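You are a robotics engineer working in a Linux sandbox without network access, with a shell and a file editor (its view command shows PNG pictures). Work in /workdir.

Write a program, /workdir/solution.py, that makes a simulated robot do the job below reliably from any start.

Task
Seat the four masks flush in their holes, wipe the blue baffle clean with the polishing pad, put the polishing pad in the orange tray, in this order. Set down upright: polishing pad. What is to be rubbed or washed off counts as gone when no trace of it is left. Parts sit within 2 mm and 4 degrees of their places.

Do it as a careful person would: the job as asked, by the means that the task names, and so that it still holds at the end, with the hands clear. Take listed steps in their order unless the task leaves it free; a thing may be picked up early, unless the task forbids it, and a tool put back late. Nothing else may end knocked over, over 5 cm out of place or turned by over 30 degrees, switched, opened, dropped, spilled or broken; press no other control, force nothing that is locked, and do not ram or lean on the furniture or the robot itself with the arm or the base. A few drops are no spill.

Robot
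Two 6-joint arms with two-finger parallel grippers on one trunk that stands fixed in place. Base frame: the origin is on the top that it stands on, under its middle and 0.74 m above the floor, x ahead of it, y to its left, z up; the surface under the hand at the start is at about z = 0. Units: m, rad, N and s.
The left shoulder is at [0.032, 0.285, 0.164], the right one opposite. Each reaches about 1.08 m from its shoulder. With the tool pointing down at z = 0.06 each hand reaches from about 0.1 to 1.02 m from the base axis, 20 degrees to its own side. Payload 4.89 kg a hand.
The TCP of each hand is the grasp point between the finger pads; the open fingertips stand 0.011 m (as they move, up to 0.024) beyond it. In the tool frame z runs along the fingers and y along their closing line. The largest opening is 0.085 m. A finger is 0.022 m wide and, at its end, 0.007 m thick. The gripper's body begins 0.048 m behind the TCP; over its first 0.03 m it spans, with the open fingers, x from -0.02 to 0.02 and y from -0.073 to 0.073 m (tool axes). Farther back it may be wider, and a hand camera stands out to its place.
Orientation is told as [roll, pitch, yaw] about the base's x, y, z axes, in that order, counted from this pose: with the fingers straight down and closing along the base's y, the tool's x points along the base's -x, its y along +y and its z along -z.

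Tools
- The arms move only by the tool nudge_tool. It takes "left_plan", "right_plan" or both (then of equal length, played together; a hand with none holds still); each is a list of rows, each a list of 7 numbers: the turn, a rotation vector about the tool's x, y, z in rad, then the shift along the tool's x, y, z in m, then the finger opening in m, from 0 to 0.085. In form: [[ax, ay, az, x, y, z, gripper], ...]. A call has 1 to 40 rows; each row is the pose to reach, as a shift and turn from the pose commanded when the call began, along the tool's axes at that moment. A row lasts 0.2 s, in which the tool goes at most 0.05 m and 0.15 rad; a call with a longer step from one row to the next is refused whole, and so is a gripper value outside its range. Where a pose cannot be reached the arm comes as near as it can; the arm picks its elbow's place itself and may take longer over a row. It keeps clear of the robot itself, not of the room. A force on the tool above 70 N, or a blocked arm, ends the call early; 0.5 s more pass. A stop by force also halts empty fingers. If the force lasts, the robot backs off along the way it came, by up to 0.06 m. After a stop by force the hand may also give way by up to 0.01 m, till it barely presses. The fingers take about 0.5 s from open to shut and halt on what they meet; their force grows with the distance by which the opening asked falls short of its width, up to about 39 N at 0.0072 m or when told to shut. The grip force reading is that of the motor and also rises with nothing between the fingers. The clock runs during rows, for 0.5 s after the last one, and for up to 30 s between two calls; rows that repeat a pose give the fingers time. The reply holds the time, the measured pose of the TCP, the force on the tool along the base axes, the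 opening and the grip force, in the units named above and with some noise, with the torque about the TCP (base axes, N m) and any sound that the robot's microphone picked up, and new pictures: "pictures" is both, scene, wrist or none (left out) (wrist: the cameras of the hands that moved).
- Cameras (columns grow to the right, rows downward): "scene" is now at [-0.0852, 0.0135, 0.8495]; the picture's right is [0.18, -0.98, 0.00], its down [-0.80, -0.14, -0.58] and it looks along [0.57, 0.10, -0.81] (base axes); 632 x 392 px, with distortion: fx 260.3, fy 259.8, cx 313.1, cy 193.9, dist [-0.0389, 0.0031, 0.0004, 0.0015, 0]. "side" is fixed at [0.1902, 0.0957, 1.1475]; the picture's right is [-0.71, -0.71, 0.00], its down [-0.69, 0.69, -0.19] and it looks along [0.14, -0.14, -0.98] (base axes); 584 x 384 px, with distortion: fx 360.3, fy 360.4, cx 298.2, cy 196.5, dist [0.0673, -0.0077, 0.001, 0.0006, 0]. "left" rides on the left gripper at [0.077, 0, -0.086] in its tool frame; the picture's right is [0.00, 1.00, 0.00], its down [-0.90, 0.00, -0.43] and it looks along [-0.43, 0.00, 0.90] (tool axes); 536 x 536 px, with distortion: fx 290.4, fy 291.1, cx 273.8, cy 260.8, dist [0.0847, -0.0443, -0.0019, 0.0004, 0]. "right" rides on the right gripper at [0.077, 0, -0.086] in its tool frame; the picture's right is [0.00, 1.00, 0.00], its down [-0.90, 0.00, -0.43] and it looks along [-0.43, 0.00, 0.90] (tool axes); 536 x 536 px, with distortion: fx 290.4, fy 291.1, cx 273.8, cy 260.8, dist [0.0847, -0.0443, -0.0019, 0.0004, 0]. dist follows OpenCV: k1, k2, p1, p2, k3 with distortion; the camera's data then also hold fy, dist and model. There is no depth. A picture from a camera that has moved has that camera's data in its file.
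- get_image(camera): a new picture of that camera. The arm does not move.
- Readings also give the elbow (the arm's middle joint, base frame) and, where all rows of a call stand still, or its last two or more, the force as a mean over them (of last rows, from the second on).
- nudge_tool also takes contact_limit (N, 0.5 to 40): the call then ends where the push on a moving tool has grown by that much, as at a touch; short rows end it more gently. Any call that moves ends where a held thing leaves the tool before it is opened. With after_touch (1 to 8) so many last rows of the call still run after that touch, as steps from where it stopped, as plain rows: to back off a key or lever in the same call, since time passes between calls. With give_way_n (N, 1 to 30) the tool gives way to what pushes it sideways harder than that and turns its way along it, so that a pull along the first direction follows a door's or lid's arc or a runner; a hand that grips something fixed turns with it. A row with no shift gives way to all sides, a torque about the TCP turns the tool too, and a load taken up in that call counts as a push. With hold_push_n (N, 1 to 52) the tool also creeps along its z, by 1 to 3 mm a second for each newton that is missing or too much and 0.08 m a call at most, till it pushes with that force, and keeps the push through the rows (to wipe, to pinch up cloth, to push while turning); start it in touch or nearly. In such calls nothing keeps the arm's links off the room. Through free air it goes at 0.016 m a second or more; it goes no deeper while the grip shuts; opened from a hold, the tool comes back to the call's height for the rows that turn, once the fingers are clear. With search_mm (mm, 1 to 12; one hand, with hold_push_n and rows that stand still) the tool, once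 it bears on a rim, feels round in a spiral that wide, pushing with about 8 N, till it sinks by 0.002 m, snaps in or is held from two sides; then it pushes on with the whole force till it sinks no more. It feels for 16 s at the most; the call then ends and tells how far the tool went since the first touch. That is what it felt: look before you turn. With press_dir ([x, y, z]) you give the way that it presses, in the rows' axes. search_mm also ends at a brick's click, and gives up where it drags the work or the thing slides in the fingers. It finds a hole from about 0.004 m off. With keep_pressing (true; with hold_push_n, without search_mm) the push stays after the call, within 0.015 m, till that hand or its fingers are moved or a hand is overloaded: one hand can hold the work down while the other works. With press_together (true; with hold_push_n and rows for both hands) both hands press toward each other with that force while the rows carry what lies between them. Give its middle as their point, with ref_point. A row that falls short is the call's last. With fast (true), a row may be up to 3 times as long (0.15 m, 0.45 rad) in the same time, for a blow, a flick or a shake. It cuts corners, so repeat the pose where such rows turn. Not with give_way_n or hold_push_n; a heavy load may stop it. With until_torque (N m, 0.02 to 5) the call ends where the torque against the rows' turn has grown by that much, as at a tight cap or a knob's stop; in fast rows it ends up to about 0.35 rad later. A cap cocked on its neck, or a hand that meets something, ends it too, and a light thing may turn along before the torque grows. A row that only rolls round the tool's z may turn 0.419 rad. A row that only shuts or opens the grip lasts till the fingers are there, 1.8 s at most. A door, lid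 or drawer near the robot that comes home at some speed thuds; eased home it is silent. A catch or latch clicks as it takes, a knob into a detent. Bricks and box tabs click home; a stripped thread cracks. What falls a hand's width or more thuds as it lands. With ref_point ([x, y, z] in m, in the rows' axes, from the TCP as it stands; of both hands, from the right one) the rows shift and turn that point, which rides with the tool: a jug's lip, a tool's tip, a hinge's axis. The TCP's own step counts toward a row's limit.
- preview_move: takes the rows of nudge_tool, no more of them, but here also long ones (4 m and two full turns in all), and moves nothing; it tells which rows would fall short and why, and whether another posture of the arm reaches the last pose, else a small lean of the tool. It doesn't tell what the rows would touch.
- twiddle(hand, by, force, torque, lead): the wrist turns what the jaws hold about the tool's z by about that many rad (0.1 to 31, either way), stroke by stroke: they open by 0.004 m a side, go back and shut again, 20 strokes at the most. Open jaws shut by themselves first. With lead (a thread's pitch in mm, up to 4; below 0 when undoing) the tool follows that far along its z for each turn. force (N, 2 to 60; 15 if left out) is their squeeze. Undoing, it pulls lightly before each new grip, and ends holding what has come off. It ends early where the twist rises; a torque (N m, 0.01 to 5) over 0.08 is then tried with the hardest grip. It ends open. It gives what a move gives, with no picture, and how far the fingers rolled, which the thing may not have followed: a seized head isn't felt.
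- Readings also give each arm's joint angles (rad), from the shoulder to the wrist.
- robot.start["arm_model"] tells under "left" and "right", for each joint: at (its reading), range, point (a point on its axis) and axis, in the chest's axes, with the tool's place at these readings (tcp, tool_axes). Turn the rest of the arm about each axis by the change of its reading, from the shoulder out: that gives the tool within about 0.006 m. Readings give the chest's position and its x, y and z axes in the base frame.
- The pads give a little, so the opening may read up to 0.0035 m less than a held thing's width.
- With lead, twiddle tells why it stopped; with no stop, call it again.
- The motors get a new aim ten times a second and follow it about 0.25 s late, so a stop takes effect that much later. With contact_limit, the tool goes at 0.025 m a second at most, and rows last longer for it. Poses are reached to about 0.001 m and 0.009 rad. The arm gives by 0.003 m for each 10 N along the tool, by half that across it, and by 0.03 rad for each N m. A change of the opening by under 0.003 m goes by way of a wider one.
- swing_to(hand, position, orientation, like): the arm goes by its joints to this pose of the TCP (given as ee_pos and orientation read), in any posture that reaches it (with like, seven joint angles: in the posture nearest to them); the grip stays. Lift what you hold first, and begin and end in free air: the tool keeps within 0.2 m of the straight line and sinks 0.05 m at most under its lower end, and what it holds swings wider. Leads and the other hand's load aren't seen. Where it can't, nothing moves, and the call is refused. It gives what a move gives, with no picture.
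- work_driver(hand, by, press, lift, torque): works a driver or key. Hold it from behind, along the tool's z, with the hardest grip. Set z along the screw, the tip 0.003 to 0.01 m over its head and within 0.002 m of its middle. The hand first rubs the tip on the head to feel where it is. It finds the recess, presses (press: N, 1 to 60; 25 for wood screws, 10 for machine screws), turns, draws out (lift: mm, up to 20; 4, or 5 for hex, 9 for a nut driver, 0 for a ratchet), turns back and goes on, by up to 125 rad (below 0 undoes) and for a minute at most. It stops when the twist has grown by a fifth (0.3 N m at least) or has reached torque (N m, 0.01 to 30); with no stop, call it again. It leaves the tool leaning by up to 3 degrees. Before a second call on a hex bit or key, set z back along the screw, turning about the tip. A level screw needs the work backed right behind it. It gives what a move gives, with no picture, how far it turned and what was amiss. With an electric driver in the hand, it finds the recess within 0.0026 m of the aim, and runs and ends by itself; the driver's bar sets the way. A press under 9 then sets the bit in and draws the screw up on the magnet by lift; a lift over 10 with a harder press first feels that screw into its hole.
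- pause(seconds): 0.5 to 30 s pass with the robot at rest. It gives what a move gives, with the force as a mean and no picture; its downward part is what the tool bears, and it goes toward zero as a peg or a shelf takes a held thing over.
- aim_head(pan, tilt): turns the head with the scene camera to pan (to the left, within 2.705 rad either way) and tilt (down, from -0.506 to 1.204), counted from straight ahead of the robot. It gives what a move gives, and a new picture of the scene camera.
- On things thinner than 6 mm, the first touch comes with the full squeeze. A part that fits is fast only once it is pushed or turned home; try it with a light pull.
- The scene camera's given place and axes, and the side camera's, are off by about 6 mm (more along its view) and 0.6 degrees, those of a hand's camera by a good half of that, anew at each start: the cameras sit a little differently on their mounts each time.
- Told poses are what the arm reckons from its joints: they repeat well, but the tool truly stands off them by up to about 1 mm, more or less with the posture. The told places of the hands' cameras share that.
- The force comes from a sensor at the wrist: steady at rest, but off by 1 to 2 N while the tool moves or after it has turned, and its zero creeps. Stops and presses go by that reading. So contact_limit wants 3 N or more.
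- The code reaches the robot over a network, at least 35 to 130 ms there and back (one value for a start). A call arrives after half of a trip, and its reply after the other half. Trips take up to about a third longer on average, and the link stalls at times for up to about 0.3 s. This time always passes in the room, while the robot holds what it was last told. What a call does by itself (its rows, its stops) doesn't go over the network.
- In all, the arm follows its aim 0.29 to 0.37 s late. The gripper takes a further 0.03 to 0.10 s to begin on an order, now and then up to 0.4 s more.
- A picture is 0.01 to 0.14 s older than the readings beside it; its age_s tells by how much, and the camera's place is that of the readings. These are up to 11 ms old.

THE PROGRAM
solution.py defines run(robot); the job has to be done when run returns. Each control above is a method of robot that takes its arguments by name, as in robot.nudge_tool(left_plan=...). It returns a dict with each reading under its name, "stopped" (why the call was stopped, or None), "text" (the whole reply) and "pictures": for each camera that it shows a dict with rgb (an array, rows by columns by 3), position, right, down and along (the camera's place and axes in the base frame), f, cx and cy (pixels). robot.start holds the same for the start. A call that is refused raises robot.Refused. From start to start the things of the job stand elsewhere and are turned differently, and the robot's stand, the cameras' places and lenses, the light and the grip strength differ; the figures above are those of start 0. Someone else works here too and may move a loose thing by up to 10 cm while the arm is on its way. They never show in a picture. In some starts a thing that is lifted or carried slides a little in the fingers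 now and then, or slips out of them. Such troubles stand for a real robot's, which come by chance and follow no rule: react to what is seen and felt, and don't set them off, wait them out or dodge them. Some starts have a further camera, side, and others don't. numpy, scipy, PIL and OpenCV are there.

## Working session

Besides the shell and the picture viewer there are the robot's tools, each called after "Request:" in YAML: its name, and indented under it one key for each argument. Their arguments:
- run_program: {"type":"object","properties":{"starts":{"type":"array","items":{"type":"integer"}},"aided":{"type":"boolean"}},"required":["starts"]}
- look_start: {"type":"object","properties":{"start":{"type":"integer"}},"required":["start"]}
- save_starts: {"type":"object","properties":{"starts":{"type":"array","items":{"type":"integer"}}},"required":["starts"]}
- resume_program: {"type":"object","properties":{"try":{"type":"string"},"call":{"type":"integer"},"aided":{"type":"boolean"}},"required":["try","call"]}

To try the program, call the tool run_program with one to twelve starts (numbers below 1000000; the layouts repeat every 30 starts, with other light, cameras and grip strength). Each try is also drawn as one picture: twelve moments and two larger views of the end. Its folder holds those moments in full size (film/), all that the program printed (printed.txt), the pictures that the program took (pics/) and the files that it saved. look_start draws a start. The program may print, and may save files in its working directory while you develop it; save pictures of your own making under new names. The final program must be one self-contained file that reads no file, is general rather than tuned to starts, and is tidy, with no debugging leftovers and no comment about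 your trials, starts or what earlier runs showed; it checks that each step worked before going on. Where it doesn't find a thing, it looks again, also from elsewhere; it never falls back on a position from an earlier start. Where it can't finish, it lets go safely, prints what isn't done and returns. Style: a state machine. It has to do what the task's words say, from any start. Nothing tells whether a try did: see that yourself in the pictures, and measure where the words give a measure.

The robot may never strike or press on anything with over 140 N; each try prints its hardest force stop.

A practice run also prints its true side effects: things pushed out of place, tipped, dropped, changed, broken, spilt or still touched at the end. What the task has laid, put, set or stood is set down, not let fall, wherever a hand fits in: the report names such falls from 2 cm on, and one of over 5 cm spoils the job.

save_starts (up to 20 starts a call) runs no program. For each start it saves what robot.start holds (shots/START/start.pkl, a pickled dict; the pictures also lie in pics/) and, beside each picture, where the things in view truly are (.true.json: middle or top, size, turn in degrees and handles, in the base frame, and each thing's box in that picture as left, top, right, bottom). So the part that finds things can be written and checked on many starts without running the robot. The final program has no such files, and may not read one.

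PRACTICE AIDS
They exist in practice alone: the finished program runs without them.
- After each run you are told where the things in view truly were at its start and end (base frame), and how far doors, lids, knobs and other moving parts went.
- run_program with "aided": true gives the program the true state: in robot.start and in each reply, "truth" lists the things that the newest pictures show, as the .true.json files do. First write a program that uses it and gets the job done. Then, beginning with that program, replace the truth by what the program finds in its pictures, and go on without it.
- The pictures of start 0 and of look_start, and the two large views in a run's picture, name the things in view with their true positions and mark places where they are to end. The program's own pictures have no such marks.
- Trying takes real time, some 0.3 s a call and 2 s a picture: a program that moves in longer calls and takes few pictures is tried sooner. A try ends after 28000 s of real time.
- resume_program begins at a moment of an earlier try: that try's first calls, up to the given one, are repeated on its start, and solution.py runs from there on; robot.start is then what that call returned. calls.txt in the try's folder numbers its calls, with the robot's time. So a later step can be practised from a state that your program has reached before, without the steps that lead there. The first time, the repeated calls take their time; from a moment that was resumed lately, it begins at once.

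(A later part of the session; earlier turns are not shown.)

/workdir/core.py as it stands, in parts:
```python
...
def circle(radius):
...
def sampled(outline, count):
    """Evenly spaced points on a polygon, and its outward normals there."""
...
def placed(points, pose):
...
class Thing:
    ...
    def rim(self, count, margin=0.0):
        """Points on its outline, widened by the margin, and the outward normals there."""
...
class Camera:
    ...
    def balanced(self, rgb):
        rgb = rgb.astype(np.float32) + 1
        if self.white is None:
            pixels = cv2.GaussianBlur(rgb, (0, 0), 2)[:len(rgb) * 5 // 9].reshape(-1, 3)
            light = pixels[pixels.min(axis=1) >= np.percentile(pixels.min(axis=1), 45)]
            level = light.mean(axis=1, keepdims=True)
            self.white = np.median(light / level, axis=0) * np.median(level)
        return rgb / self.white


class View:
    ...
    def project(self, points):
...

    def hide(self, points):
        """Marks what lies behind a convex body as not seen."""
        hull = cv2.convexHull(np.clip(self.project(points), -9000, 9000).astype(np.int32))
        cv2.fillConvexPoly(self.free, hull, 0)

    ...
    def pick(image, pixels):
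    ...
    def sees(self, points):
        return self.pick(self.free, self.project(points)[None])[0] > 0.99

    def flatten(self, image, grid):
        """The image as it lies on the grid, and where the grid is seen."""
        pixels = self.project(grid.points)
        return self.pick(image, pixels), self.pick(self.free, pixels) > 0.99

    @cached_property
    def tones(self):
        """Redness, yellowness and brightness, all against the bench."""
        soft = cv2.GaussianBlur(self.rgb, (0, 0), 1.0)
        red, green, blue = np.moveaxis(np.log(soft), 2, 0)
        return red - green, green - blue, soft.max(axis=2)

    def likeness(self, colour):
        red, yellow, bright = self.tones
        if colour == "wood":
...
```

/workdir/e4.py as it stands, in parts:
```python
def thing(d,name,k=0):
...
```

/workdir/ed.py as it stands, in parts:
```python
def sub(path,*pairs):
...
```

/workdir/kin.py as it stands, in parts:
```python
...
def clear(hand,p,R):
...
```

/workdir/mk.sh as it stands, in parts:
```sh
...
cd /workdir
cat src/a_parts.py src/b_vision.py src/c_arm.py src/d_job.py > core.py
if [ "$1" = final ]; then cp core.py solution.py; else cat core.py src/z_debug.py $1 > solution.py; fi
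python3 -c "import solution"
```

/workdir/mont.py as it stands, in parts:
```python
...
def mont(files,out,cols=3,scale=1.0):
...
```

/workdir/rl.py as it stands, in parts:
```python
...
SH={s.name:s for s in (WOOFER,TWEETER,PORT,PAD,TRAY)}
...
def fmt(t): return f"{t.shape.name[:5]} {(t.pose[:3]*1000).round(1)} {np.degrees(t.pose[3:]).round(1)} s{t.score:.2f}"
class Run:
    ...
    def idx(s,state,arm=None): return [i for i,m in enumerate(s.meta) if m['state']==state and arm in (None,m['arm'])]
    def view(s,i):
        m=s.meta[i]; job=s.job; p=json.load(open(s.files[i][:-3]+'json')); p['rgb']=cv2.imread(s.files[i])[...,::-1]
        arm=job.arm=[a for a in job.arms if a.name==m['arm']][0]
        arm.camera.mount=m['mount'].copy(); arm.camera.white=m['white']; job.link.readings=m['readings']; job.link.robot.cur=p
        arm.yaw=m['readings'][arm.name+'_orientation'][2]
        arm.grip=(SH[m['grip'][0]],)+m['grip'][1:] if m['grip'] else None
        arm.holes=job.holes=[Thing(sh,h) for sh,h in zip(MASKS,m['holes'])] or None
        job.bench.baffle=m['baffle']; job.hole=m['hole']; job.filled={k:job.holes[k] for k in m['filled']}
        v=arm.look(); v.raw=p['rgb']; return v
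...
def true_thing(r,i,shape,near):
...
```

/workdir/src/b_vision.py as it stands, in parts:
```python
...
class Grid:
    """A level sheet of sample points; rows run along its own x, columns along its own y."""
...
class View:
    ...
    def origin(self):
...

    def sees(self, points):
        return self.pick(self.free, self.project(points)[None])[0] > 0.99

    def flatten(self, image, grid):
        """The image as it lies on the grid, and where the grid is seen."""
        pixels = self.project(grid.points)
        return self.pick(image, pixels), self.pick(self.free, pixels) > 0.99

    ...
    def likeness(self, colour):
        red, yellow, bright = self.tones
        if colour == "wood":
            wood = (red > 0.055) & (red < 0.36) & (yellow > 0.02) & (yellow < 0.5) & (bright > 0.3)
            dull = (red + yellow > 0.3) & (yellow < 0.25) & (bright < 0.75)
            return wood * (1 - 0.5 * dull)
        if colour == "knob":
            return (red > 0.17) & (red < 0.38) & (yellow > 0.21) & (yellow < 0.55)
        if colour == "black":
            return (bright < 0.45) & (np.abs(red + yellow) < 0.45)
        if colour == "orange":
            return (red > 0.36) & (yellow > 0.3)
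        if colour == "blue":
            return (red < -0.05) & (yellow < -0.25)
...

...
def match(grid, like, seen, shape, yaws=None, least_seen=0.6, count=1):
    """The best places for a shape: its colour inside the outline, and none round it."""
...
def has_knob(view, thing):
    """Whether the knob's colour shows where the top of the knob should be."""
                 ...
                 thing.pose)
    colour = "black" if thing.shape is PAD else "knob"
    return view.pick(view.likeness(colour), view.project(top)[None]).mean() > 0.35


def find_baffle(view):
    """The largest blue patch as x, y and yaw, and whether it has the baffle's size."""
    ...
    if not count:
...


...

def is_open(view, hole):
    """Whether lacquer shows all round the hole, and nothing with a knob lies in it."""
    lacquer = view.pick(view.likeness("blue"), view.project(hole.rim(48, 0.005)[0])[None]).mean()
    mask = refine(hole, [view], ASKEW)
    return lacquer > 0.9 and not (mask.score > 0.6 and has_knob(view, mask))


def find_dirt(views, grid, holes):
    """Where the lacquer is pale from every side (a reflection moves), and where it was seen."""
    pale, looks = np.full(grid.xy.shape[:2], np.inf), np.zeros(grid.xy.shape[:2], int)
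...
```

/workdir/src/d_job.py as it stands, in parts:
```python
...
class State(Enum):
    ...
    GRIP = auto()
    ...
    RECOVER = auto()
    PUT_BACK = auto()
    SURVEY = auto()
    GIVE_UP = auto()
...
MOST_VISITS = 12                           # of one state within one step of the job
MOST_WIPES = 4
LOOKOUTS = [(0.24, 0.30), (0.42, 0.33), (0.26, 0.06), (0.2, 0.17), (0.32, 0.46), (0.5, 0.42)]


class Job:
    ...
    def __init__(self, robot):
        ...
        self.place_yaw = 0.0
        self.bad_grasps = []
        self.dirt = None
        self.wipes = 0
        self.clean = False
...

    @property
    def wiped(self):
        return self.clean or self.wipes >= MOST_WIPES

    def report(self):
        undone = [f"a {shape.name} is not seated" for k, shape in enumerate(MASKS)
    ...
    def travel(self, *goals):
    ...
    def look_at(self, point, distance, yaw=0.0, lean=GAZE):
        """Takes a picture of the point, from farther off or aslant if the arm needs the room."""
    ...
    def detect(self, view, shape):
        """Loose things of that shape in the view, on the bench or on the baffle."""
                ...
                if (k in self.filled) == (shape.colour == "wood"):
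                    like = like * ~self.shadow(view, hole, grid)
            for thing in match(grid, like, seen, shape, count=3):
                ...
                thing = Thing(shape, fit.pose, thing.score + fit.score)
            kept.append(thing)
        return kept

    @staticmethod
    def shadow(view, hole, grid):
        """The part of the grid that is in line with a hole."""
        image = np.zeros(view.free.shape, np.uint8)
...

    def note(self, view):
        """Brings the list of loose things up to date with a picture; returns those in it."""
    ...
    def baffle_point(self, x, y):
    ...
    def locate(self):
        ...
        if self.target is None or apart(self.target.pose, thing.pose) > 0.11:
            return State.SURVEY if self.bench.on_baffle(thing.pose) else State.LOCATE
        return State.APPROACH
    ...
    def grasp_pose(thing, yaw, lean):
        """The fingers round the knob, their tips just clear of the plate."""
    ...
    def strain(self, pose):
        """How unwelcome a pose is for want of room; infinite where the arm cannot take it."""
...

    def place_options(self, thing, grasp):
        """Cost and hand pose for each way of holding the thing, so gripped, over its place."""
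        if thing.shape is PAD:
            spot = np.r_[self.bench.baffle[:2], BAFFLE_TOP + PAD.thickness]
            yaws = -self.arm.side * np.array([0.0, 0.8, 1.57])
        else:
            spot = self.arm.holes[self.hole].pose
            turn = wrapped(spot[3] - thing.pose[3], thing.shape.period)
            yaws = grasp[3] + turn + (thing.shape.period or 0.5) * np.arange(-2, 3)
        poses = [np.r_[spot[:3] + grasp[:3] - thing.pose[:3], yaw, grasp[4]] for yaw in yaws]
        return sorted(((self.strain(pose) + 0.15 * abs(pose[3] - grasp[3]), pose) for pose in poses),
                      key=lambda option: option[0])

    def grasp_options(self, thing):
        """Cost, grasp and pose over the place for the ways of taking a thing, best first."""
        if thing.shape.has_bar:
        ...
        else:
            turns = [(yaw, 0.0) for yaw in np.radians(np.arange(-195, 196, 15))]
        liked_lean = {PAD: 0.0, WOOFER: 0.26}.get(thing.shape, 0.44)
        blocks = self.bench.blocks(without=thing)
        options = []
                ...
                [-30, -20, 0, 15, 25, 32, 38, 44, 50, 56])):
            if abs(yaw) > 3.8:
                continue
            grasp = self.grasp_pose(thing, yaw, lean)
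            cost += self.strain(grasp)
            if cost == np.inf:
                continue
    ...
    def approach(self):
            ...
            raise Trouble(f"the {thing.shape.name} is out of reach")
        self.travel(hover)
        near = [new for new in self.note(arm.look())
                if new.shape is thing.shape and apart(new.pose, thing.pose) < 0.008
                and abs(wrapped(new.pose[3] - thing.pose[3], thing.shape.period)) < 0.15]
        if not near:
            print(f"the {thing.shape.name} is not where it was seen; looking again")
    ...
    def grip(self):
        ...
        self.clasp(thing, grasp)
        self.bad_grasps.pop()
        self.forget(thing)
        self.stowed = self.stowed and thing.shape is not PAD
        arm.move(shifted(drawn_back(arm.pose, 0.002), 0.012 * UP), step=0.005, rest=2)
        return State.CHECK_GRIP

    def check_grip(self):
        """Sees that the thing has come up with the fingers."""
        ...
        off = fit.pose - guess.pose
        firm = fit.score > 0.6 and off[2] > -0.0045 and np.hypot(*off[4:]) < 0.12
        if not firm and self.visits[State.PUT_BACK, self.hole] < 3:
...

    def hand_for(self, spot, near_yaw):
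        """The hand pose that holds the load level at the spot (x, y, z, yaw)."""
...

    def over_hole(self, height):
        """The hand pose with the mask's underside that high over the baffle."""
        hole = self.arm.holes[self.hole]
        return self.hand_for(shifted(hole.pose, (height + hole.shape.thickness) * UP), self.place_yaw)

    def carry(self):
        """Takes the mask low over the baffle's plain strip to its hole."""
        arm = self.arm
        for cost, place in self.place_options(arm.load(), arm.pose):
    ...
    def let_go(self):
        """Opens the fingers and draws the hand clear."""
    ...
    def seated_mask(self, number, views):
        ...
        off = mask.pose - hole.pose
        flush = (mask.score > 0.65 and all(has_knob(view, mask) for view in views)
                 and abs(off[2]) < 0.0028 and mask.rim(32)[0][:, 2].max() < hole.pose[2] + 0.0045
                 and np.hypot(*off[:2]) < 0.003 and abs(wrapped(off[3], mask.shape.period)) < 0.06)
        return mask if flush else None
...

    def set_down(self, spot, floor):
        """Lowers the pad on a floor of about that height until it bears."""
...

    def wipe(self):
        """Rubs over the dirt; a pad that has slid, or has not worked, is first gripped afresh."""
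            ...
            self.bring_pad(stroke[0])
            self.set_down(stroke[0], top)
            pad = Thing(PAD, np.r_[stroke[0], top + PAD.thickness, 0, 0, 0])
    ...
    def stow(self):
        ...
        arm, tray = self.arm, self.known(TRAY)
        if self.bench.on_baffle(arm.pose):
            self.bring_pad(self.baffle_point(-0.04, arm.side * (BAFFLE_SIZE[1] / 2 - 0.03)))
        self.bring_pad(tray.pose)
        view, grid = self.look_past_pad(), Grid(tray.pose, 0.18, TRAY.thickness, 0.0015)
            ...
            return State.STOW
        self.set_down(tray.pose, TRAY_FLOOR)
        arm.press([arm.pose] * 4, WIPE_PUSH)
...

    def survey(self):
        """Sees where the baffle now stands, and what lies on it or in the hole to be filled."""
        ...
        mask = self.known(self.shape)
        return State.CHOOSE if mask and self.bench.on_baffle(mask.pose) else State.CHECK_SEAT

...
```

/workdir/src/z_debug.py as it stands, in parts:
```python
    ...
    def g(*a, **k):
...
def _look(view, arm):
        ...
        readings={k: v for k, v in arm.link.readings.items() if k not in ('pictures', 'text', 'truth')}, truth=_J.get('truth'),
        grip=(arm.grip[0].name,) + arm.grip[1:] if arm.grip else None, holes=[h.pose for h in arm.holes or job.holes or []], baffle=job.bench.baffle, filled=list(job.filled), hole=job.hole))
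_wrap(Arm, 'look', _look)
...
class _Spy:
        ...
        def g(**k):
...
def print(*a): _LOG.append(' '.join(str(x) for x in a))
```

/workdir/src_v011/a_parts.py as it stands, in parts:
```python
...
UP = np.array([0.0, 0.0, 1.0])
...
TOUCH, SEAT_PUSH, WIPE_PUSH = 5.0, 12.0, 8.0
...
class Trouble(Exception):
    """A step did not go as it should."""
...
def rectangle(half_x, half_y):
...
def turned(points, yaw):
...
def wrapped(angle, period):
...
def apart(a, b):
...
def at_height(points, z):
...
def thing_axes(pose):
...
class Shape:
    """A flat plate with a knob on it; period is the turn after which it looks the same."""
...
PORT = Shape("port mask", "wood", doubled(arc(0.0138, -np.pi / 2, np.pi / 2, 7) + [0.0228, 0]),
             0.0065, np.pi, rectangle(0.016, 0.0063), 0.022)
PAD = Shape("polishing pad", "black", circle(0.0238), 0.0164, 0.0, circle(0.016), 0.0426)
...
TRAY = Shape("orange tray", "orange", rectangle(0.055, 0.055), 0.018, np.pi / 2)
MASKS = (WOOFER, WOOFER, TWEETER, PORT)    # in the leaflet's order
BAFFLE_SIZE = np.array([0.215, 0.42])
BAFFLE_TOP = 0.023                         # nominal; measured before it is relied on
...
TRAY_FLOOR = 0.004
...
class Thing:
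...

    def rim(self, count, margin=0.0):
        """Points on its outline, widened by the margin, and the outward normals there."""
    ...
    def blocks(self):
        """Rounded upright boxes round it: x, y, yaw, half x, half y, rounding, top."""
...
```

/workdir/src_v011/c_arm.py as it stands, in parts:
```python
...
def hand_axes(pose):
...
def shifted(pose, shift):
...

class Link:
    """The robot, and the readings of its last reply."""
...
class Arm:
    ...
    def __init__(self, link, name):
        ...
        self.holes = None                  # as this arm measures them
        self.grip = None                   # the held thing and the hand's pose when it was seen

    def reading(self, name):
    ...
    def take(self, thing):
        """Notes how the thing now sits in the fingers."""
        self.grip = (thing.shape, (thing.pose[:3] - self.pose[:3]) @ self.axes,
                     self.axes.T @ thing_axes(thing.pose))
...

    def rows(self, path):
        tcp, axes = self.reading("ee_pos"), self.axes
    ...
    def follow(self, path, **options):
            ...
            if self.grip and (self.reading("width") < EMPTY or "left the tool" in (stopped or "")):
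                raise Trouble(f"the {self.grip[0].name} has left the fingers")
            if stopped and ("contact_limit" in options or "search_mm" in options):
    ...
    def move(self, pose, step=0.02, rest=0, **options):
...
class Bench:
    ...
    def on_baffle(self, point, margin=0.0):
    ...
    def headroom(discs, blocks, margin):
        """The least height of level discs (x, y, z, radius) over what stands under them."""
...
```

View /workdir/v/a.png

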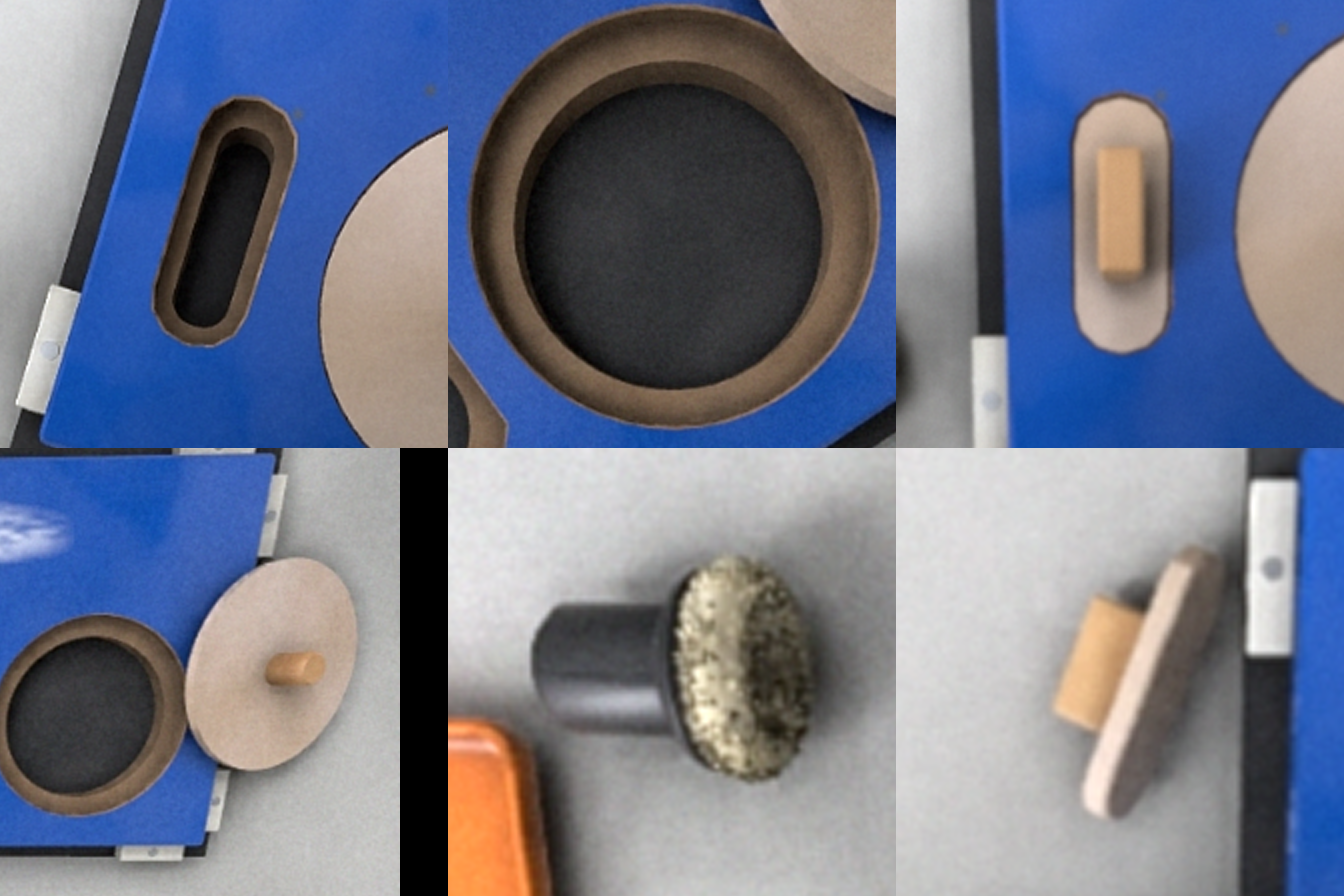

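```bash
cd /workdir && cat > t6.py <<'EOF'
from rl import *
import collections
def pal(view,hole):
    pts=sampled(hole.shape.outline,24)[0]
    ins,ar=(view.pick(view.tones[2],view.project(p)[None]) for p in (placed(np.vstack([s*pts for s in (.2,.45,.7)]),hole.pose),hole.rim(32,.005)[0]))
    return np.percentile(ins,[25,50,85])/np.median(ar)
S=collections.defaultdict(list)
for d in sorted(glob.glob('runs/01[01]*')+glob.glob('runs/009*')):
    r=Run(d)
    for i in [1,7]+r.idx('check_all')[:3]+r.idx('check_seat'):
        v=r.view(i); hs=r.job.holes
        for k,h in enumerate(hs):
            if r.meta[i]['state']=='check_seat' and k!=r.job.hole: continue
            if i<8:
                m=r.meta[6 if i==1 else 12]; v.camera.mount=m['mount']; h=Thing(h.shape,m['holes'][k])
            if v.sees(h.rim(16)[0]).all(): S[h.shape.name,i<8].append(pal(v,h))
for k,a in sorted(S.items()): print(k,len(a),np.min(a,0).round(2),np.max(a,0).round(2))
r=Run('013_start6'); v=r.view(75); u=v.project(np.array([.297,-.272,.02])).astype(int)
for dx in (-16,-5,6,12,18,24,30): print(dx,[t[u[1]-15:u[1]+15,u[0]+dx-2:u[0]+dx+3].mean().round(2) for t in v.tones],[t[u[1]-15:u[1]+15,u[0]+dx-2:u[0]+dx+3].std().round(2) for t in v.tones])
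EOF
python3 t6.py | sed 's/np.float32//g'
```

```text
('port mask', False) 128 [0.37 0.44 0.78] [1.06 1.27 1.39]
('port mask', True) 54 [0.06 0.08 0.28] [0.11 0.15 0.36]
('tweeter mask', False) 135 [0.89 1.03 1.13] [1.09 1.14 1.2 ]
('tweeter mask', True) 54 [0.16 0.2  0.61] [0.25 0.28 0.68]
('woofer mask', False) 247 [0.94 1.03 1.17] [1.07 1.17 1.29]
('woofer mask', True) 108 [0.22 0.27 0.29] [0.33 0.35 0.37]
-16 [(-0.01), (-0.04), (0.52)] [(0.01), (0.01), (0.21)]
-5 [(-0.01), (-0.04), (0.48)] [(0.01), (0.01), (0.19)]
6 [(0.06), (0.17), (1.0)] [(0.01), (0.02), (0.14)]
12 [(0.07), (0.17), (0.95)] [(0.01), (0.01), (0.11)]
18 [(0.08), (0.21), (0.58)] [(0.01), (0.03), (0.15)]
24 [(0.09), (0.23), (0.34)] [(0.02), (0.05), (0.07)]
30 [(0.08), (0.22), (0.36)] [(0.01), (0.05), (0.06)]
```

```bash
cd /workdir && python3 - <<'EOF'
from ed import sub
sub('src/a_parts.py',
'''MASKS = (''','''# What can lie on its side: its knob as then seen from above, and the colour of its plate.
FALLEN = {PORT: (Shape("bar", "knob", rectangle(0.01, 0.016), 0.013, np.pi), "wood"),
          PAD: (Shape("handle", "black", rectangle(0.022, 0.016), 0.022, np.pi), "wool")}
MASKS = (''',
'''    def rim(self''','''    @property
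    def fallen(self):
        return self.tilt > 1.2

    def rim(self''')
sub('src/b_vision.py',
('def is_open(view, hole):','def find_dirt('),
'''def is_open(view, hole):
    """Whether the hole's inside is dark against the lacquer round it."""
    outline = sampled(hole.shape.outline, 24)[0]
    middle = placed(np.vstack([share * outline for share in (0.15, 0.35, 0.55)]), hole.pose)
    inside, around = (view.at(view.tones[2], points) for points in (middle, hole.rim(32, 0.005)[0]))
    return np.percentile(inside, 80) < 0.55 * np.median(around)


''',
('    def sees(self, points):','    def flatten('),
'''    def at(self, image, points):
        return self.pick(image, self.project(points)[None])[0]

    def sees(self, points):
        return self.at(self.free, points) > 0.99

''',
'view.pick(view.likeness(colour), view.project(top)[None]).mean() > 0.35','view.at(view.likeness(colour), top).mean() > 0.35',
'''        if colour == "orange":''','''        if colour == "wool":
            return (red > 0.02) & (yellow > 0.1) & (yellow > 1.7 * red)
        if colour == "orange":''',
'''def find_baffle(view):''','''def find_fallen(view, shape, floor):
    """Things that lie on their side: a knob with the plate's colour at one end only."""
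    side, colour = FALLEN[shape]
    length = side.outline[:, 0].max()
    plate = at_height(np.c_[np.full(15, length + 0.005), np.linspace(-0.75, 0.75, 15) * shape.radius], 0.01)
    grid = Grid(view.origin, 0.7 * view.origin[2], floor + side.thickness, 0.0015)
    found = []
    for knob in match(grid, *view.flatten(view.likeness(side.colour), grid), side, count=8):
        ahead, behind = (view.at(view.likeness(colour), placed(plate * [way, 1, 1], knob.pose)).mean()
                         for way in (1, -1))
        if knob.score > 0.42 and abs(ahead - behind) > 0.5:
            yaw = knob.pose[3] + np.pi * (behind > ahead)
            middle = knob.pose[:2] + turned([length, 0.0], yaw)
            pose = np.r_[middle, floor + 0.017, yaw + np.pi / 2, turned([0.0, -1.45], yaw)]
            found.append(Thing(shape, pose, knob.score))
    return found


def find_baffle(view):''')
sub('src/d_job.py',
'''    PUT_BACK = auto()''','''    PUT_BACK = auto()
    STAND_UP = auto()''',
'''            kept.append(thing)
        return kept
''','''            kept.append(thing)
        if not kept and shape in FALLEN and shape in self.handled:
            kept = [thing for floor in (0.0, BAFFLE_TOP) for thing in find_fallen(view, shape, floor)
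                    if self.bench.on_baffle(thing.pose) == bool(floor)][:1]
        return kept
''',
'''        self.bad_grasps = []
''','''        self.bad_grasps = []
        self.handled = set()               # shapes that have been lifted, and so may have fallen
''',
'''        self.bad_grasps.pop()
''','''        self.bad_grasps.pop()
        self.handled.add(thing.shape)
''',
('''    def place_options(self''','''    def grasp_options('''),
'''    def place_options(self, thing, grasp):
        """Cost and hand pose for each way of holding the thing, so gripped, level over its place."""
        grip = Grip(thing, grasp)
        if thing.fallen or thing.shape is PAD:
            spot = np.r_[self.baffle_point(STRIP, 0.12 * self.arm.side) + 0.016 * UP, 0.0]
            yaws = np.arange(-2.4, 2.5, 0.4) if thing.fallen else -self.arm.side * np.array([0, 0.8, 1.57])
        else:
            spot = self.arm.holes[self.hole].pose
            turn = wrapped(spot[3] - thing.pose[3], thing.shape.period)
            yaws = grasp[3] + turn + (thing.shape.period or 0.5) * np.arange(-2, 3)
        poses = [grip.level_at(spot, yaw) for yaw in yaws if -0.75 < grip.lean < 1.15]
        return sorted(((self.strain(pose) + 0.15 * abs(pose[3] - grasp[3]), pose) for pose in poses),
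                      key=lambda option: option[0])

''',
'''            turns = [(yaw, 0.0) for yaw in np.radians(np.arange(-195, 196, 15))]
''','''            turns = [(yaw, 0.0) for yaw in np.radians(np.arange(-195, 196, 15))]
        normal = thing_axes(thing.pose)[:2, 2]
''',
'''            if abs(yaw) > 3.8:
                continue
            grasp = self.grasp_pose(thing, yaw, lean)
            cost += self.strain(grasp)
''','''            roll = abs(turned(normal, -yaw)[1])
            if abs(yaw) > 3.8 or roll > 0.5:
                continue
            grasp = self.grasp_pose(thing, yaw, lean)
            cost += self.strain(grasp) + 3 * roll
''',
'''        self.travel(hover)
''','''        self.travel(hover)
        self.grasp, self.place_yaw = grasp, place[3]
        if thing.fallen:
            return State.GRIP
''',
'''rest=2)
        return State.CHECK_GRIP
''','''rest=2)
        return State.STAND_UP if thing.fallen else State.CHECK_GRIP
''',
'np.hypot(*off[4:]) < 0.12','np.hypot(*off[4:]) < 0.12 + self.target.tilt',
('''    def hand_for(self''','''    def carry('''),
'''    def over_hole(self, height):
        """The hand pose with the mask's underside that high over the baffle."""
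        hole, grip = self.arm.holes[self.hole], self.arm.grip
        spot = shifted(hole.pose, (height + hole.shape.thickness) * UP)
        amiss = spot[3] - self.arm.load(grip.level_at(spot, self.place_yaw)).pose[3]
        return grip.level_at(spot, self.place_yaw + wrapped(amiss, hole.shape.period))

''',
'''        flush = (mask.score > 0.65 and all(has_knob(view, mask) for view in views)
''','''        flush = (mask.score > 0.65
                 and all(has_knob(view, mask) and not is_open(view, hole) for view in views)
''',
('''    def set_down(self''','''    def wipe('''),
'''    def set_down(self, floor):
        """Lowers the load on a floor of about that height until it bears."""
        arm = self.arm
        drop = arm.load().pose[2] - self.shape.thickness - floor + 0.016
        if not arm.move(shifted(arm.pose, -drop * UP), step=0.002, contact_limit=TOUCH):
            raise Trouble(f"the {self.shape.name} met nothing to stand on")

    def pad_over(self, spot):
        """The hand pose with the pad just clear of what stands at the spot."""
        disc = np.array([[*spot[:2], 0.0, PAD.radius]])
        height = 0.013 + PAD.thickness - self.bench.headroom(disc, self.bench.blocks(), 0.006)
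        poses = [self.arm.grip.level_at(np.r_[spot[:2], height], -self.arm.side * yaw)
                 for yaw in (0.0, 0.4, 0.8, 1.2, 1.57, -0.4)]
        return min(poses, key=lambda pose: self.strain(pose) + 0.1 * abs(pose[3]))

    def bring_pad(self, spot):
        """Carries the pad to the spot; it crosses the baffle's end squarely, away from the knobs."""
        way = self.bench.on_baffle(spot) - self.bench.on_baffle(self.arm.pose)
        gate = [self.pad_over(self.baffle_point(STRIP, self.arm.side * (BAFFLE_SIZE[1] / 2 + out)))
                for out in ((0.055, -0.03)[::way] if way else ())]
        self.travel(*(pose for pose in gate if self.strain(pose) < np.inf), self.pad_over(spot))

''',
'self.set_down(stroke[0], top)','self.set_down(top)',
'self.set_down(tray.pose, TRAY_FLOOR)','self.set_down(TRAY_FLOOR)',
'''        if self.bench.on_baffle(arm.pose):
            self.bring_pad(self.baffle_point(-0.04, arm.side * (BAFFLE_SIZE[1] / 2 - 0.03)))
''','',
'MOST_WIPES = 4\n','MOST_WIPES = 4\nSTRIP = -0.045                             # from the baffle\'s middle to its strip without holes\n',
'''    def survey(self):''','''    def stand_up(self):
        """Turns a fallen thing upright on the way to the baffle's plain strip, and stands it there."""
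        arm = self.arm
        spot = self.baffle_point(STRIP, 0.12 * arm.side)
        self.travel(arm.grip.level_at(spot + (self.shape.thickness + 0.02) * UP, self.place_yaw))
        self.set_down(BAFFLE_TOP)
        self.let_go()
        self.note(self.look_at(spot, 0.3))
        return State.LOCATE

    def survey(self):''',
'if mask and self.bench.on_baffle(mask.pose) else','if mask and self.bench.on_baffle(mask.pose, 0.06) else',
'State.SURVEY if self.bench.on_baffle(thing.pose) else','State.SURVEY if self.bench.on_baffle(thing.pose, 0.06) else')
sub('src/c_arm.py',
'''class Link:''','''class Grip:
    """How a thing sits in a hand, in the hand's axes."""

    def __init__(self, thing, hand):
        self.shape = thing.shape
        self.offset = (thing.pose[:3] - hand[:3]) @ hand_axes(hand)
        self.turn = hand_axes(hand).T @ thing_axes(thing.pose)
        self.lean = np.arctan2(self.turn[0, 2], -self.turn[2, 2])      # at which it is level

    def thing_at(self, hand):
        axes = hand_axes(hand)
        ahead, _, normal = (axes @ self.turn).T
        return Thing(self.shape, np.r_[hand[:3] + axes @ self.offset, np.arctan2(ahead[1], ahead[0]),
                                       np.arcsin(np.clip([-normal[1], normal[0]], -1, 1))])

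    def level_at(self, spot, yaw):
        """The hand pose of that yaw which holds the thing level at the spot."""
        hand = np.array([0, 0, 0, yaw, self.lean])
        return shifted(hand, spot[:3] - hand_axes(hand) @ self.offset)


class Link:''',
'''        self.grip = None                   # the held thing and the hand's pose when it was seen
''','''        self.grip = None
''',
('''        self.grip = (thing.shape,''','''    def rows('''),
'''        self.grip = Grip(thing, self.pose)

    def load(self, pose=None):
        """The held thing, with the hand where it is or at the given pose."""
        return self.grip.thing_at(self.pose if pose is None else pose)

''',
'self.grip[0].name','self.grip.shape.name')
sub('src/z_debug.py',"grip=(arm.grip[0].name,) + arm.grip[1:] if arm.grip else None","grip=(arm.grip.shape.name, arm.grip.offset, arm.grip.turn) if arm.grip else None")
sub('rl.py',"arm.grip=(SH[m['grip'][0]],)+m['grip'][1:] if m['grip'] else None","""arm.grip=None
        if m['grip']: g=arm.grip=Grip.__new__(Grip); g.shape=SH[m['grip'][0]]; g.offset,g.turn=m['grip'][1:]""")
EOF
./mk.sh; cat > t6.py <<'EOF'
from rl import *
for d,sh in (('013_start6',PAD),('013_start7',PORT)):
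    r=Run(d); i0=r.idx('recover')[-1]
    for i in range(i0,i0+16):
        v=r.view(i); t=true_thing(r,i,sh,[0,0])
        print(d,i,r.meta[i]['state'],t and round(apart(t.pose,v.origin)/v.origin[2],2),[fmt(t) for fl in (0,BAFFLE_TOP) for t in find_fallen(v,sh,fl) if r.job.bench.on_baffle(t.pose)==bool(fl)])
n=0
for d in sorted(glob.glob('runs/011*'))[:6]:
    r=Run(d)
    for i in [6,12]+r.idx('locate')+r.idx('check_stow')+r.idx('check_all')[:2]:
        v=r.view(i); n+=1
        for sh in (PAD,PORT):
            f=[fmt(t) for fl in (0,BAFFLE_TOP) for t in find_fallen(v,sh,fl) if r.job.bench.on_baffle(t.pose)==bool(fl)]
            if f: print('FALSE',d,i,r.meta[i]['state'],f)
print(n)
EOF
python3 t6.py
```

```text
013_start6 75 recover 0.26 []
013_start6 76 survey 0.83 []
013_start6 77 locate 0.16 ['polis [ 290.9 -258.2   17. ] [189.   82.1  13. ] s0.52']
013_start6 78 locate 0.34 ['polis [ 292.5 -257.6   17. ] [189.   82.1  13. ] s0.55']
013_start6 79 locate 0.54 ['polis [ 310.8 -260.5   17. ] [396.  -67.2 -48.8] s0.45']
013_start6 80 locate 0.36 []
013_start6 81 locate 0.47 ['polis [ 286.6 -252.5   17. ] [198.   79.   25.7] s0.56']
013_start6 82 locate 0.63 []
013_start6 83 locate 1.43 []
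013_start6 84 locate 1.53 []
013_start6 85 locate 0.83 []
013_start6 86 locate 1.12 []
013_start6 87 locate 1.82 []
013_start6 88 locate 1.79 []
013_start6 89 survey 0.78 []
013_start6 90 locate 1.43 []
013_start7 76 recover 0.07 ['port  [ 251.4 -218.5   17. ] [135.   58.7 -58.7] s0.56']
013_start7 77 survey 0.7 []
013_start7 78 locate 0.2 []
013_start7 79 locate 0.51 ['port  [ 258.6 -219.9   17. ] [162.   79.  -25.7] s0.46']
013_start7 80 locate 0.4 []
013_start7 81 locate 0.03 ['port  [ 252.3 -217.6   17. ] [135.   58.7 -58.7] s0.58']
013_start7 82 locate 0.2 []
013_start7 83 locate 0.04 ['port  [ 252.3 -217.3   17. ] [135.   58.7 -58.7] s0.62']
013_start7 84 locate 0.2 []
013_start7 85 locate 0.51 []
013_start7 86 locate 0.4 []
013_start7 87 locate 0.02 ['port  [ 253.4 -218.7   17. ] [135.   58.7 -58.7] s0.59']
013_start7 88 locate 0.2 []
013_start7 89 locate 0.03 ['port  [ 252.2 -217.7   17. ] [135.   58.7 -58.7] s0.62']
013_start7 90 locate 0.2 []
013_start7 91 locate 0.03 ['port  [ 252.7 -218.3   17. ] [135.   58.7 -58.7] s0.62']
FALSE runs/011_start1 6 calibrate ['port  [ 238.6 -359.5   17. ] [162.   79.  -25.7] s0.60']
FALSE runs/011_start1 35 locate ['port  [ 239.5 -360.1   17. ] [162.   79.  -25.7] s0.77']
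FALSE runs/011_start1 38 locate ['port  [ 239.9 -360.9   17. ] [162.   79.  -25.7] s0.73']
FALSE runs/011_start1 45 locate ['polis [ 341.6 -246.6   17. ] [297.  -37.7  74. ] s0.77']
FALSE runs/011_start1 52 locate ['port  [ 332.  -149.8   40. ] [369.  -82.1 -13. ] s0.76']
FALSE runs/011_start1 65 check_all ['port  [ 328.  -128.3   40. ] [189.   82.1  13. ] s0.79']
FALSE runs/011_start15 28 locate ['port  [ 223.1 -338.4   17. ] [189.   82.1  13. ] s0.70']
FALSE runs/011_start15 42 locate ['port  [ 331.3 -151.1   40. ] [369.  -82.1 -13. ] s0.77']
FALSE runs/011_start15 45 locate ['port  [ 331.6 -151.5   40. ] [369.  -82.1 -13. ] s0.78']
FALSE runs/011_start15 58 check_all ['port  [ 327.8 -127.5   40. ] [189.   82.1  13. ] s0.79']
FALSE runs/011_start17 6 calibrate ['port  [353.3 -38.2  40. ] [315.  -58.7  58.7] s0.61']
FALSE runs/011_start17 43 locate ['port  [ 331.8 -151.6   40. ] [369.  -82.1 -13. ] s0.78']
FALSE runs/011_start17 56 check_all ['port  [ 332.4 -127.2   40. ] [171.   82.1 -13. ] s0.84']
FALSE runs/011_start18 44 locate ['port  [ 330.4 -151.5   40. ] [369.  -82.1 -13. ] s0.78']
FALSE runs/011_start18 57 check_all ['port  [ 328.3 -128.3   40. ] [189.   82.1  13. ] s0.80']
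FALSE runs/011_start19 6 calibrate ['port  [350.5 -35.2  40. ] [315.  -58.7  58.7] s0.56']
FALSE runs/011_start19 29 locate ['port  [ 158.2 -259.1   17. ] [135.   58.7 -58.7] s0.78']
FALSE runs/011_start19 46 locate ['port  [ 331.3 -150.8   40. ] [369.  -82.1 -13. ] s0.79']
FALSE runs/011_start19 59 check_all ['port  [ 327.4 -127.9   40. ] [189.   82.1  13. ] s0.80']
FALSE runs/011_start20 6 calibrate ['port  [ 215.9 -362.1   17. ] [162.   79.  -25.7] s0.61']
FALSE runs/011_start20 29 locate ['port  [ 211.6 -361.8   17. ] [189.   82.1  13. ] s0.75']
FALSE runs/011_start20 43 locate ['port  [ 332.1 -151.4   40. ] [369.  -82.1 -13. ] s0.76']
FALSE runs/011_start20 56 check_all ['port  [ 331.9 -127.9   40. ] [171.   82.1 -13. ] s0.79']
69
```

```bash
cd /workdir && python3 - <<'EOF'
from ed import sub
sub('src/a_parts.py',
('# What can lie on its side','MASKS = ('),'''# What can lie on its side: its tilt and height then, and the colours of its knob and its plate.
FALLEN = {PORT: (1.94, 0.013, ("knob", "wood")), PAD: (1.8, 0.025, ("black", "wool"))}
KNOB_PATCH = Shape("patch", "knob", circle(0.016), 0.016, 0.0)
''')
sub('src/b_vision.py',
('def find_fallen(','def find_baffle('),
'''def fit_fallen(view, shape, near):
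    """The best fit of a thing on its side near a point of its floor, by its two colours."""
    tilt, height, colours = FALLEN[shape]
    grid = Grid(near, 0.075, near[2], 0.0015)
    knob_like, plate_like = (view.flatten(view.likeness(colour), grid)[0] for colour in colours)
    bodies = [np.vstack([at_height(outline, 0.0), at_height(outline, z)])
              for outline, z in ((shape.knob, shape.knob_height), (shape.outline, -shape.thickness))]
    fits = []
    for yaw in np.radians(np.arange(0, 360, 7.5)):
        pose = np.r_[near + height * UP, yaw, turned([tilt, 0.0], yaw)]
        knob, plate = (view.shadow(placed(body, pose), grid) for body in bodies)
        around = ndimage.binary_dilation(knob | plate, iterations=5) & ~(knob | plate)
        terms = ((0.5 * knob_like, knob & ~plate), (0.5 * plate_like * (1 - knob_like), plate & ~knob),
                 (-np.maximum(knob_like, plate_like), around))
        score = sum(cv2.filter2D(like, -1, part / max(part.sum(), 1), borderType=cv2.BORDER_CONSTANT)
                    for like, part in terms)
        fits.append(Thing(shape, np.r_[grid.xy.reshape(-1, 2)[score.argmax()], pose[2:]], score.max()))
    return max(fits, key=lambda fit: fit.score)


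''',
'''    @cached_property
    def tones(self):''','''    def shadow(self, points, grid):
        """The part of the grid that is in line with a convex body."""
        image = cv2.fillConvexPoly(np.zeros_like(self.free), self.hull(points), 1)
        return self.pick(image, self.project(grid.points)) > 0.5

    @cached_property
    def tones(self):''',
('    def hide(self, points):','    @staticmethod\n    def pick'),
'''    def hull(self, points):
        return cv2.convexHull(np.clip(self.project(points), -9000, 9000).round().astype(np.int32))

    def hide(self, points):
        """Marks what lies behind a convex body as not seen."""
        cv2.fillConvexPoly(self.free, self.hull(points), 0)

''')
sub('src/d_job.py',
('''        if not kept and shape in FALLEN''','''    def note('''),
'''        return kept or (self.detect_fallen(view, shape) if shape in self.handled & set(FALLEN) else [])

    def detect_fallen(self, view, shape):
        """The thing, if it is seen on its side."""
        grid = Grid(view.origin, 0.7 * view.origin[2], KNOB_PATCH.thickness, 0.002)
        like, seen = view.flatten(view.likeness(FALLEN[shape][2][0]), grid)
        fits = [fit_fallen(view, shape, np.r_[patch.pose[:2], BAFFLE_TOP * self.bench.on_baffle(patch.pose)])
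                for patch in match(grid, like, seen, KNOB_PATCH, count=7) if patch.score > 0.25]
        return sorted((fit for fit in fits if fit.score > 0.55), key=lambda fit: fit.score)[-1:]

''',
'like * ~self.shadow(view, hole, grid)','like * ~view.shadow(hole.rim(32, 0.002)[0], grid)')
EOF
./mk.sh; cat > t6.py <<'EOF'
import core
from rl import *
ff=core.fit_fallen; L=[]
def g(*a): f=ff(*a); L.append(f); return f
core.fit_fallen=g
for d,sh in (('013_start6',PAD),('013_start7',PORT)):
    r=Run(d); i0=r.idx('recover')[-1]
    for i in range(i0,i0+8):
        v=r.view(i); t=true_thing(r,i,sh,[0,0]); L.clear(); t0=time.time(); r.job.detect_fallen(v,sh); L.sort(key=lambda f:-f.score)
        print(d,i,r.meta[i]['state'],t and round(apart(t.pose,v.origin)/v.origin[2],2),[fmt(t) for t in L[:1]],[round(float(t.score),2) for t in L[1:]],round(time.time()-t0,1))
n=0
for d in sorted(glob.glob('runs/011*'))[:5]:
    r=Run(d)
    for i in [6,12]+r.idx('locate')+r.idx('check_all')[:1]:
        v=r.view(i); n+=1
        for sh in (PAD,PORT):
            L.clear(); r.job.detect_fallen(v,sh); f=[fmt(t) for t in L if t.score>.5]
            if f: print('FALSE',d[5:],i,r.meta[i]['state'],f,len(r.job.detect(v,sh)),r.meta[i]['filled'])
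print(n)
EOF
python3 t6.py
```

```text
013_start6 75 recover 0.26 ['polis [ 296.6 -251.5   25. ] [ 180.  -103.1    0. ] s0.43'] [0.41, 0.25, 0.24] 1.1
013_start6 76 survey 0.83 [] [] 0.1
013_start6 77 locate 0.16 ['polis [ 295.8 -259.4   25. ] [352.5 102.3 -13.5] s0.66'] [0.33, 0.3, 0.27, 0.27, 0.27, 0.26] 1.9
013_start6 78 locate 0.34 ['polis [ 296.9 -259.8   25. ] [  0.  103.1   0. ] s0.71'] [0.34, 0.29, 0.22, 0.2, 0.18, 0.16] 2.0
013_start6 79 locate 0.54 ['polis [ 296.3 -250.7   25. ] [ 172.5 -102.3   13.5] s0.46'] [0.44] 0.6
013_start6 80 locate 0.36 ['polis [37.6 31.3 25. ] [202.5 -95.3 -39.5] s0.45'] [0.44, 0.38, 0.36, 0.22, 0.19, 0.19] 2.0
013_start6 81 locate 0.47 ['polis [ 296.4 -256.5   25. ] [  0.  103.1   0. ] s0.62'] [0.43, 0.4, 0.35, 0.29, 0.26, 0.26] 1.9
013_start6 82 locate 0.63 ['polis [ 651.5 -519.5   25. ] [ 270.    -0.  -103.1] s0.43'] [0.36, 0.34, 0.33, 0.33, 0.23, 0.21] 1.9
013_start7 76 recover 0.07 ['port  [ 249.8 -213.6   13. ] [337.5 102.7 -42.5] s0.70'] [0.14] 0.6
013_start7 77 survey 0.7 ['port  [328.6  -5.6  36. ] [ 180.  -111.2    0. ] s0.38'] [0.07, 0.06] 0.8
013_start7 78 locate 0.2 ['port  [ 249.  -214.1   13. ] [337.5 102.7 -42.5] s0.71'] [0.07] 0.6
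013_start7 79 locate 0.51 ['port  [ 250.  -214.9   13. ] [337.5 102.7 -42.5] s0.62'] [] 0.3
013_start7 80 locate 0.4 ['port  [337.8 118.9  36. ] [ 195.  -107.4  -28.8] s0.25'] [0.08, 0.06] 0.9
013_start7 81 locate 0.03 ['port  [ 250.2 -213.7   13. ] [337.5 102.7 -42.5] s0.73'] [0.07] 0.6
013_start7 82 locate 0.2 ['port  [ 250.4 -214.6   13. ] [337.5 102.7 -42.5] s0.71'] [0.07] 0.6
013_start7 83 locate 0.04 ['port  [ 250.3 -213.4   13. ] [337.5 102.7 -42.5] s0.74'] [0.07] 0.6
FALSE 011_start1 35 locate ['polis [ 356.4 -241.1   25. ] [ 97.5 -13.5 102.3] s0.53', 'polis [ 353.4 -240.1   25. ] [ 97.5 -13.5 102.3] s0.52', 'polis [ 352.4 -244.1   25. ] [ 97.5 -13.5 102.3] s0.51'] 1 [0, 1]
FALSE 011_start15 28 locate ['polis [ 401.2 -252.8   25. ] [ 90.    0.  103.1] s0.51'] 1 [0, 1]
FALSE 011_start15 35 locate ['polis [ 403.3 -255.8   25. ] [120.  -51.6  89.3] s0.50'] 0 [0, 1, 2]
FALSE 011_start18 29 locate ['polis [ 405.9 -252.2   25. ] [ 90.    0.  103.1] s0.55', 'polis [ 401.9 -251.7   25. ] [ 90.    0.  103.1] s0.54'] 1 [0, 1]
FALSE 011_start19 29 locate ['polis [ 402.1 -265.7   25. ] [ 82.5  13.5 102.3] s0.52', 'polis [ 398.6 -264.7   25. ] [ 82.5  13.5 102.3] s0.52'] 1 [1, 0]
43
```

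```bash
cd /workdir && python3 - <<'EOF'
from ed import sub
sub('src/a_parts.py','("black", "wool")','("grey", "wool")')
sub('src/b_vision.py','''        if colour == "wool":''','''        if colour == "grey":
            return (bright < 0.7) & (np.abs(red + yellow + 0.08) < 0.2)
        if colour == "wool":''')
EOF
./mk.sh; sed -i "s/(('013_start6',PAD),('013_start7',PORT))/(('013_start6',PAD),)/; s/for sh in (PAD,PORT)/for sh in (PAD,)/" t6.py; python3 t6.py | cut -c1-200
```

```text
013_start6 75 recover 0.26 ['polis [ 297.1 -263.5   25. ] [  0.  103.1   0. ] s0.49'] [0.48, 0.34, 0.33, 0.32, 0.31, 0.3] 1.8
013_start6 76 survey 0.83 ['polis [428.7 -77.9  25. ] [ 180.  -103.1    0. ] s0.32'] [0.31, 0.31, 0.28, 0.28, 0.27, 0.27] 1.8
013_start6 77 locate 0.16 ['polis [ 297.3 -264.4   25. ] [  0.  103.1   0. ] s0.46'] [0.41, 0.41, 0.34, 0.32, 0.31, 0.23] 1.8
013_start6 78 locate 0.34 ['polis [ 295.9 -259.3   25. ] [  0.  103.1   0. ] s0.49'] [0.35, 0.35, 0.28, 0.24, 0.2, 0.2] 1.8
013_start6 79 locate 0.54 ['polis [ 296.3 -260.7   25. ] [  0.  103.1   0. ] s0.48'] [0.34, 0.3, 0.29, 0.29, 0.28, 0.26] 1.8
013_start6 80 locate 0.36 ['polis [ 69.1 -55.7  25. ] [240.  -51.6 -89.3] s0.45'] [0.34, 0.32, 0.32, 0.31, 0.3, 0.3] 1.8
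013_start6 81 locate 0.47 ['polis [ 296.9 -261.    25. ] [  0.  103.1   0. ] s0.54'] [0.34, 0.33, 0.32, 0.31, 0.28, 0.27] 1.8
013_start6 82 locate 0.63 ['polis [ 430. -155.   25.] [ 180.  -103.1    0. ] s0.38'] [0.38, 0.32, 0.29, 0.27, 0.27, 0.26] 1.9
FALSE 011_start1 21 locate ['polis [ 368. -227.   25.] [  7.5 102.3  13.5] s0.59'] 0 []
43
```

```bash
cd /workdir && cat > t10.py <<'EOF'
from rl import *
r=Run('013_start6'); ims=[[],[],[]]
for i in (75,77,79,80,81):
    v=r.view(i); g=Grid([.297,-.27],.07,.02,.0007)
    b=v.tones[2]; op=ndimage.grey_opening(b,size=9)
    ims[0].append(cv2.convertScaleAbs(v.flatten(v.rgb[...,::-1],g)[0],alpha=200))
    ims[1].append(cv2.convertScaleAbs(np.dstack([v.flatten(v.likeness(c),g)[0] for c in ('grey','wool','black')]),alpha=255))
    ims[2].append(cv2.applyColorMap(cv2.convertScaleAbs(v.flatten(op,g)[0],alpha=255),cv2.COLORMAP_JET))
mont(sum(ims,[]),'v/a.png',5,1)
EOF
python3 t10.py
```

```text
(no output)
```

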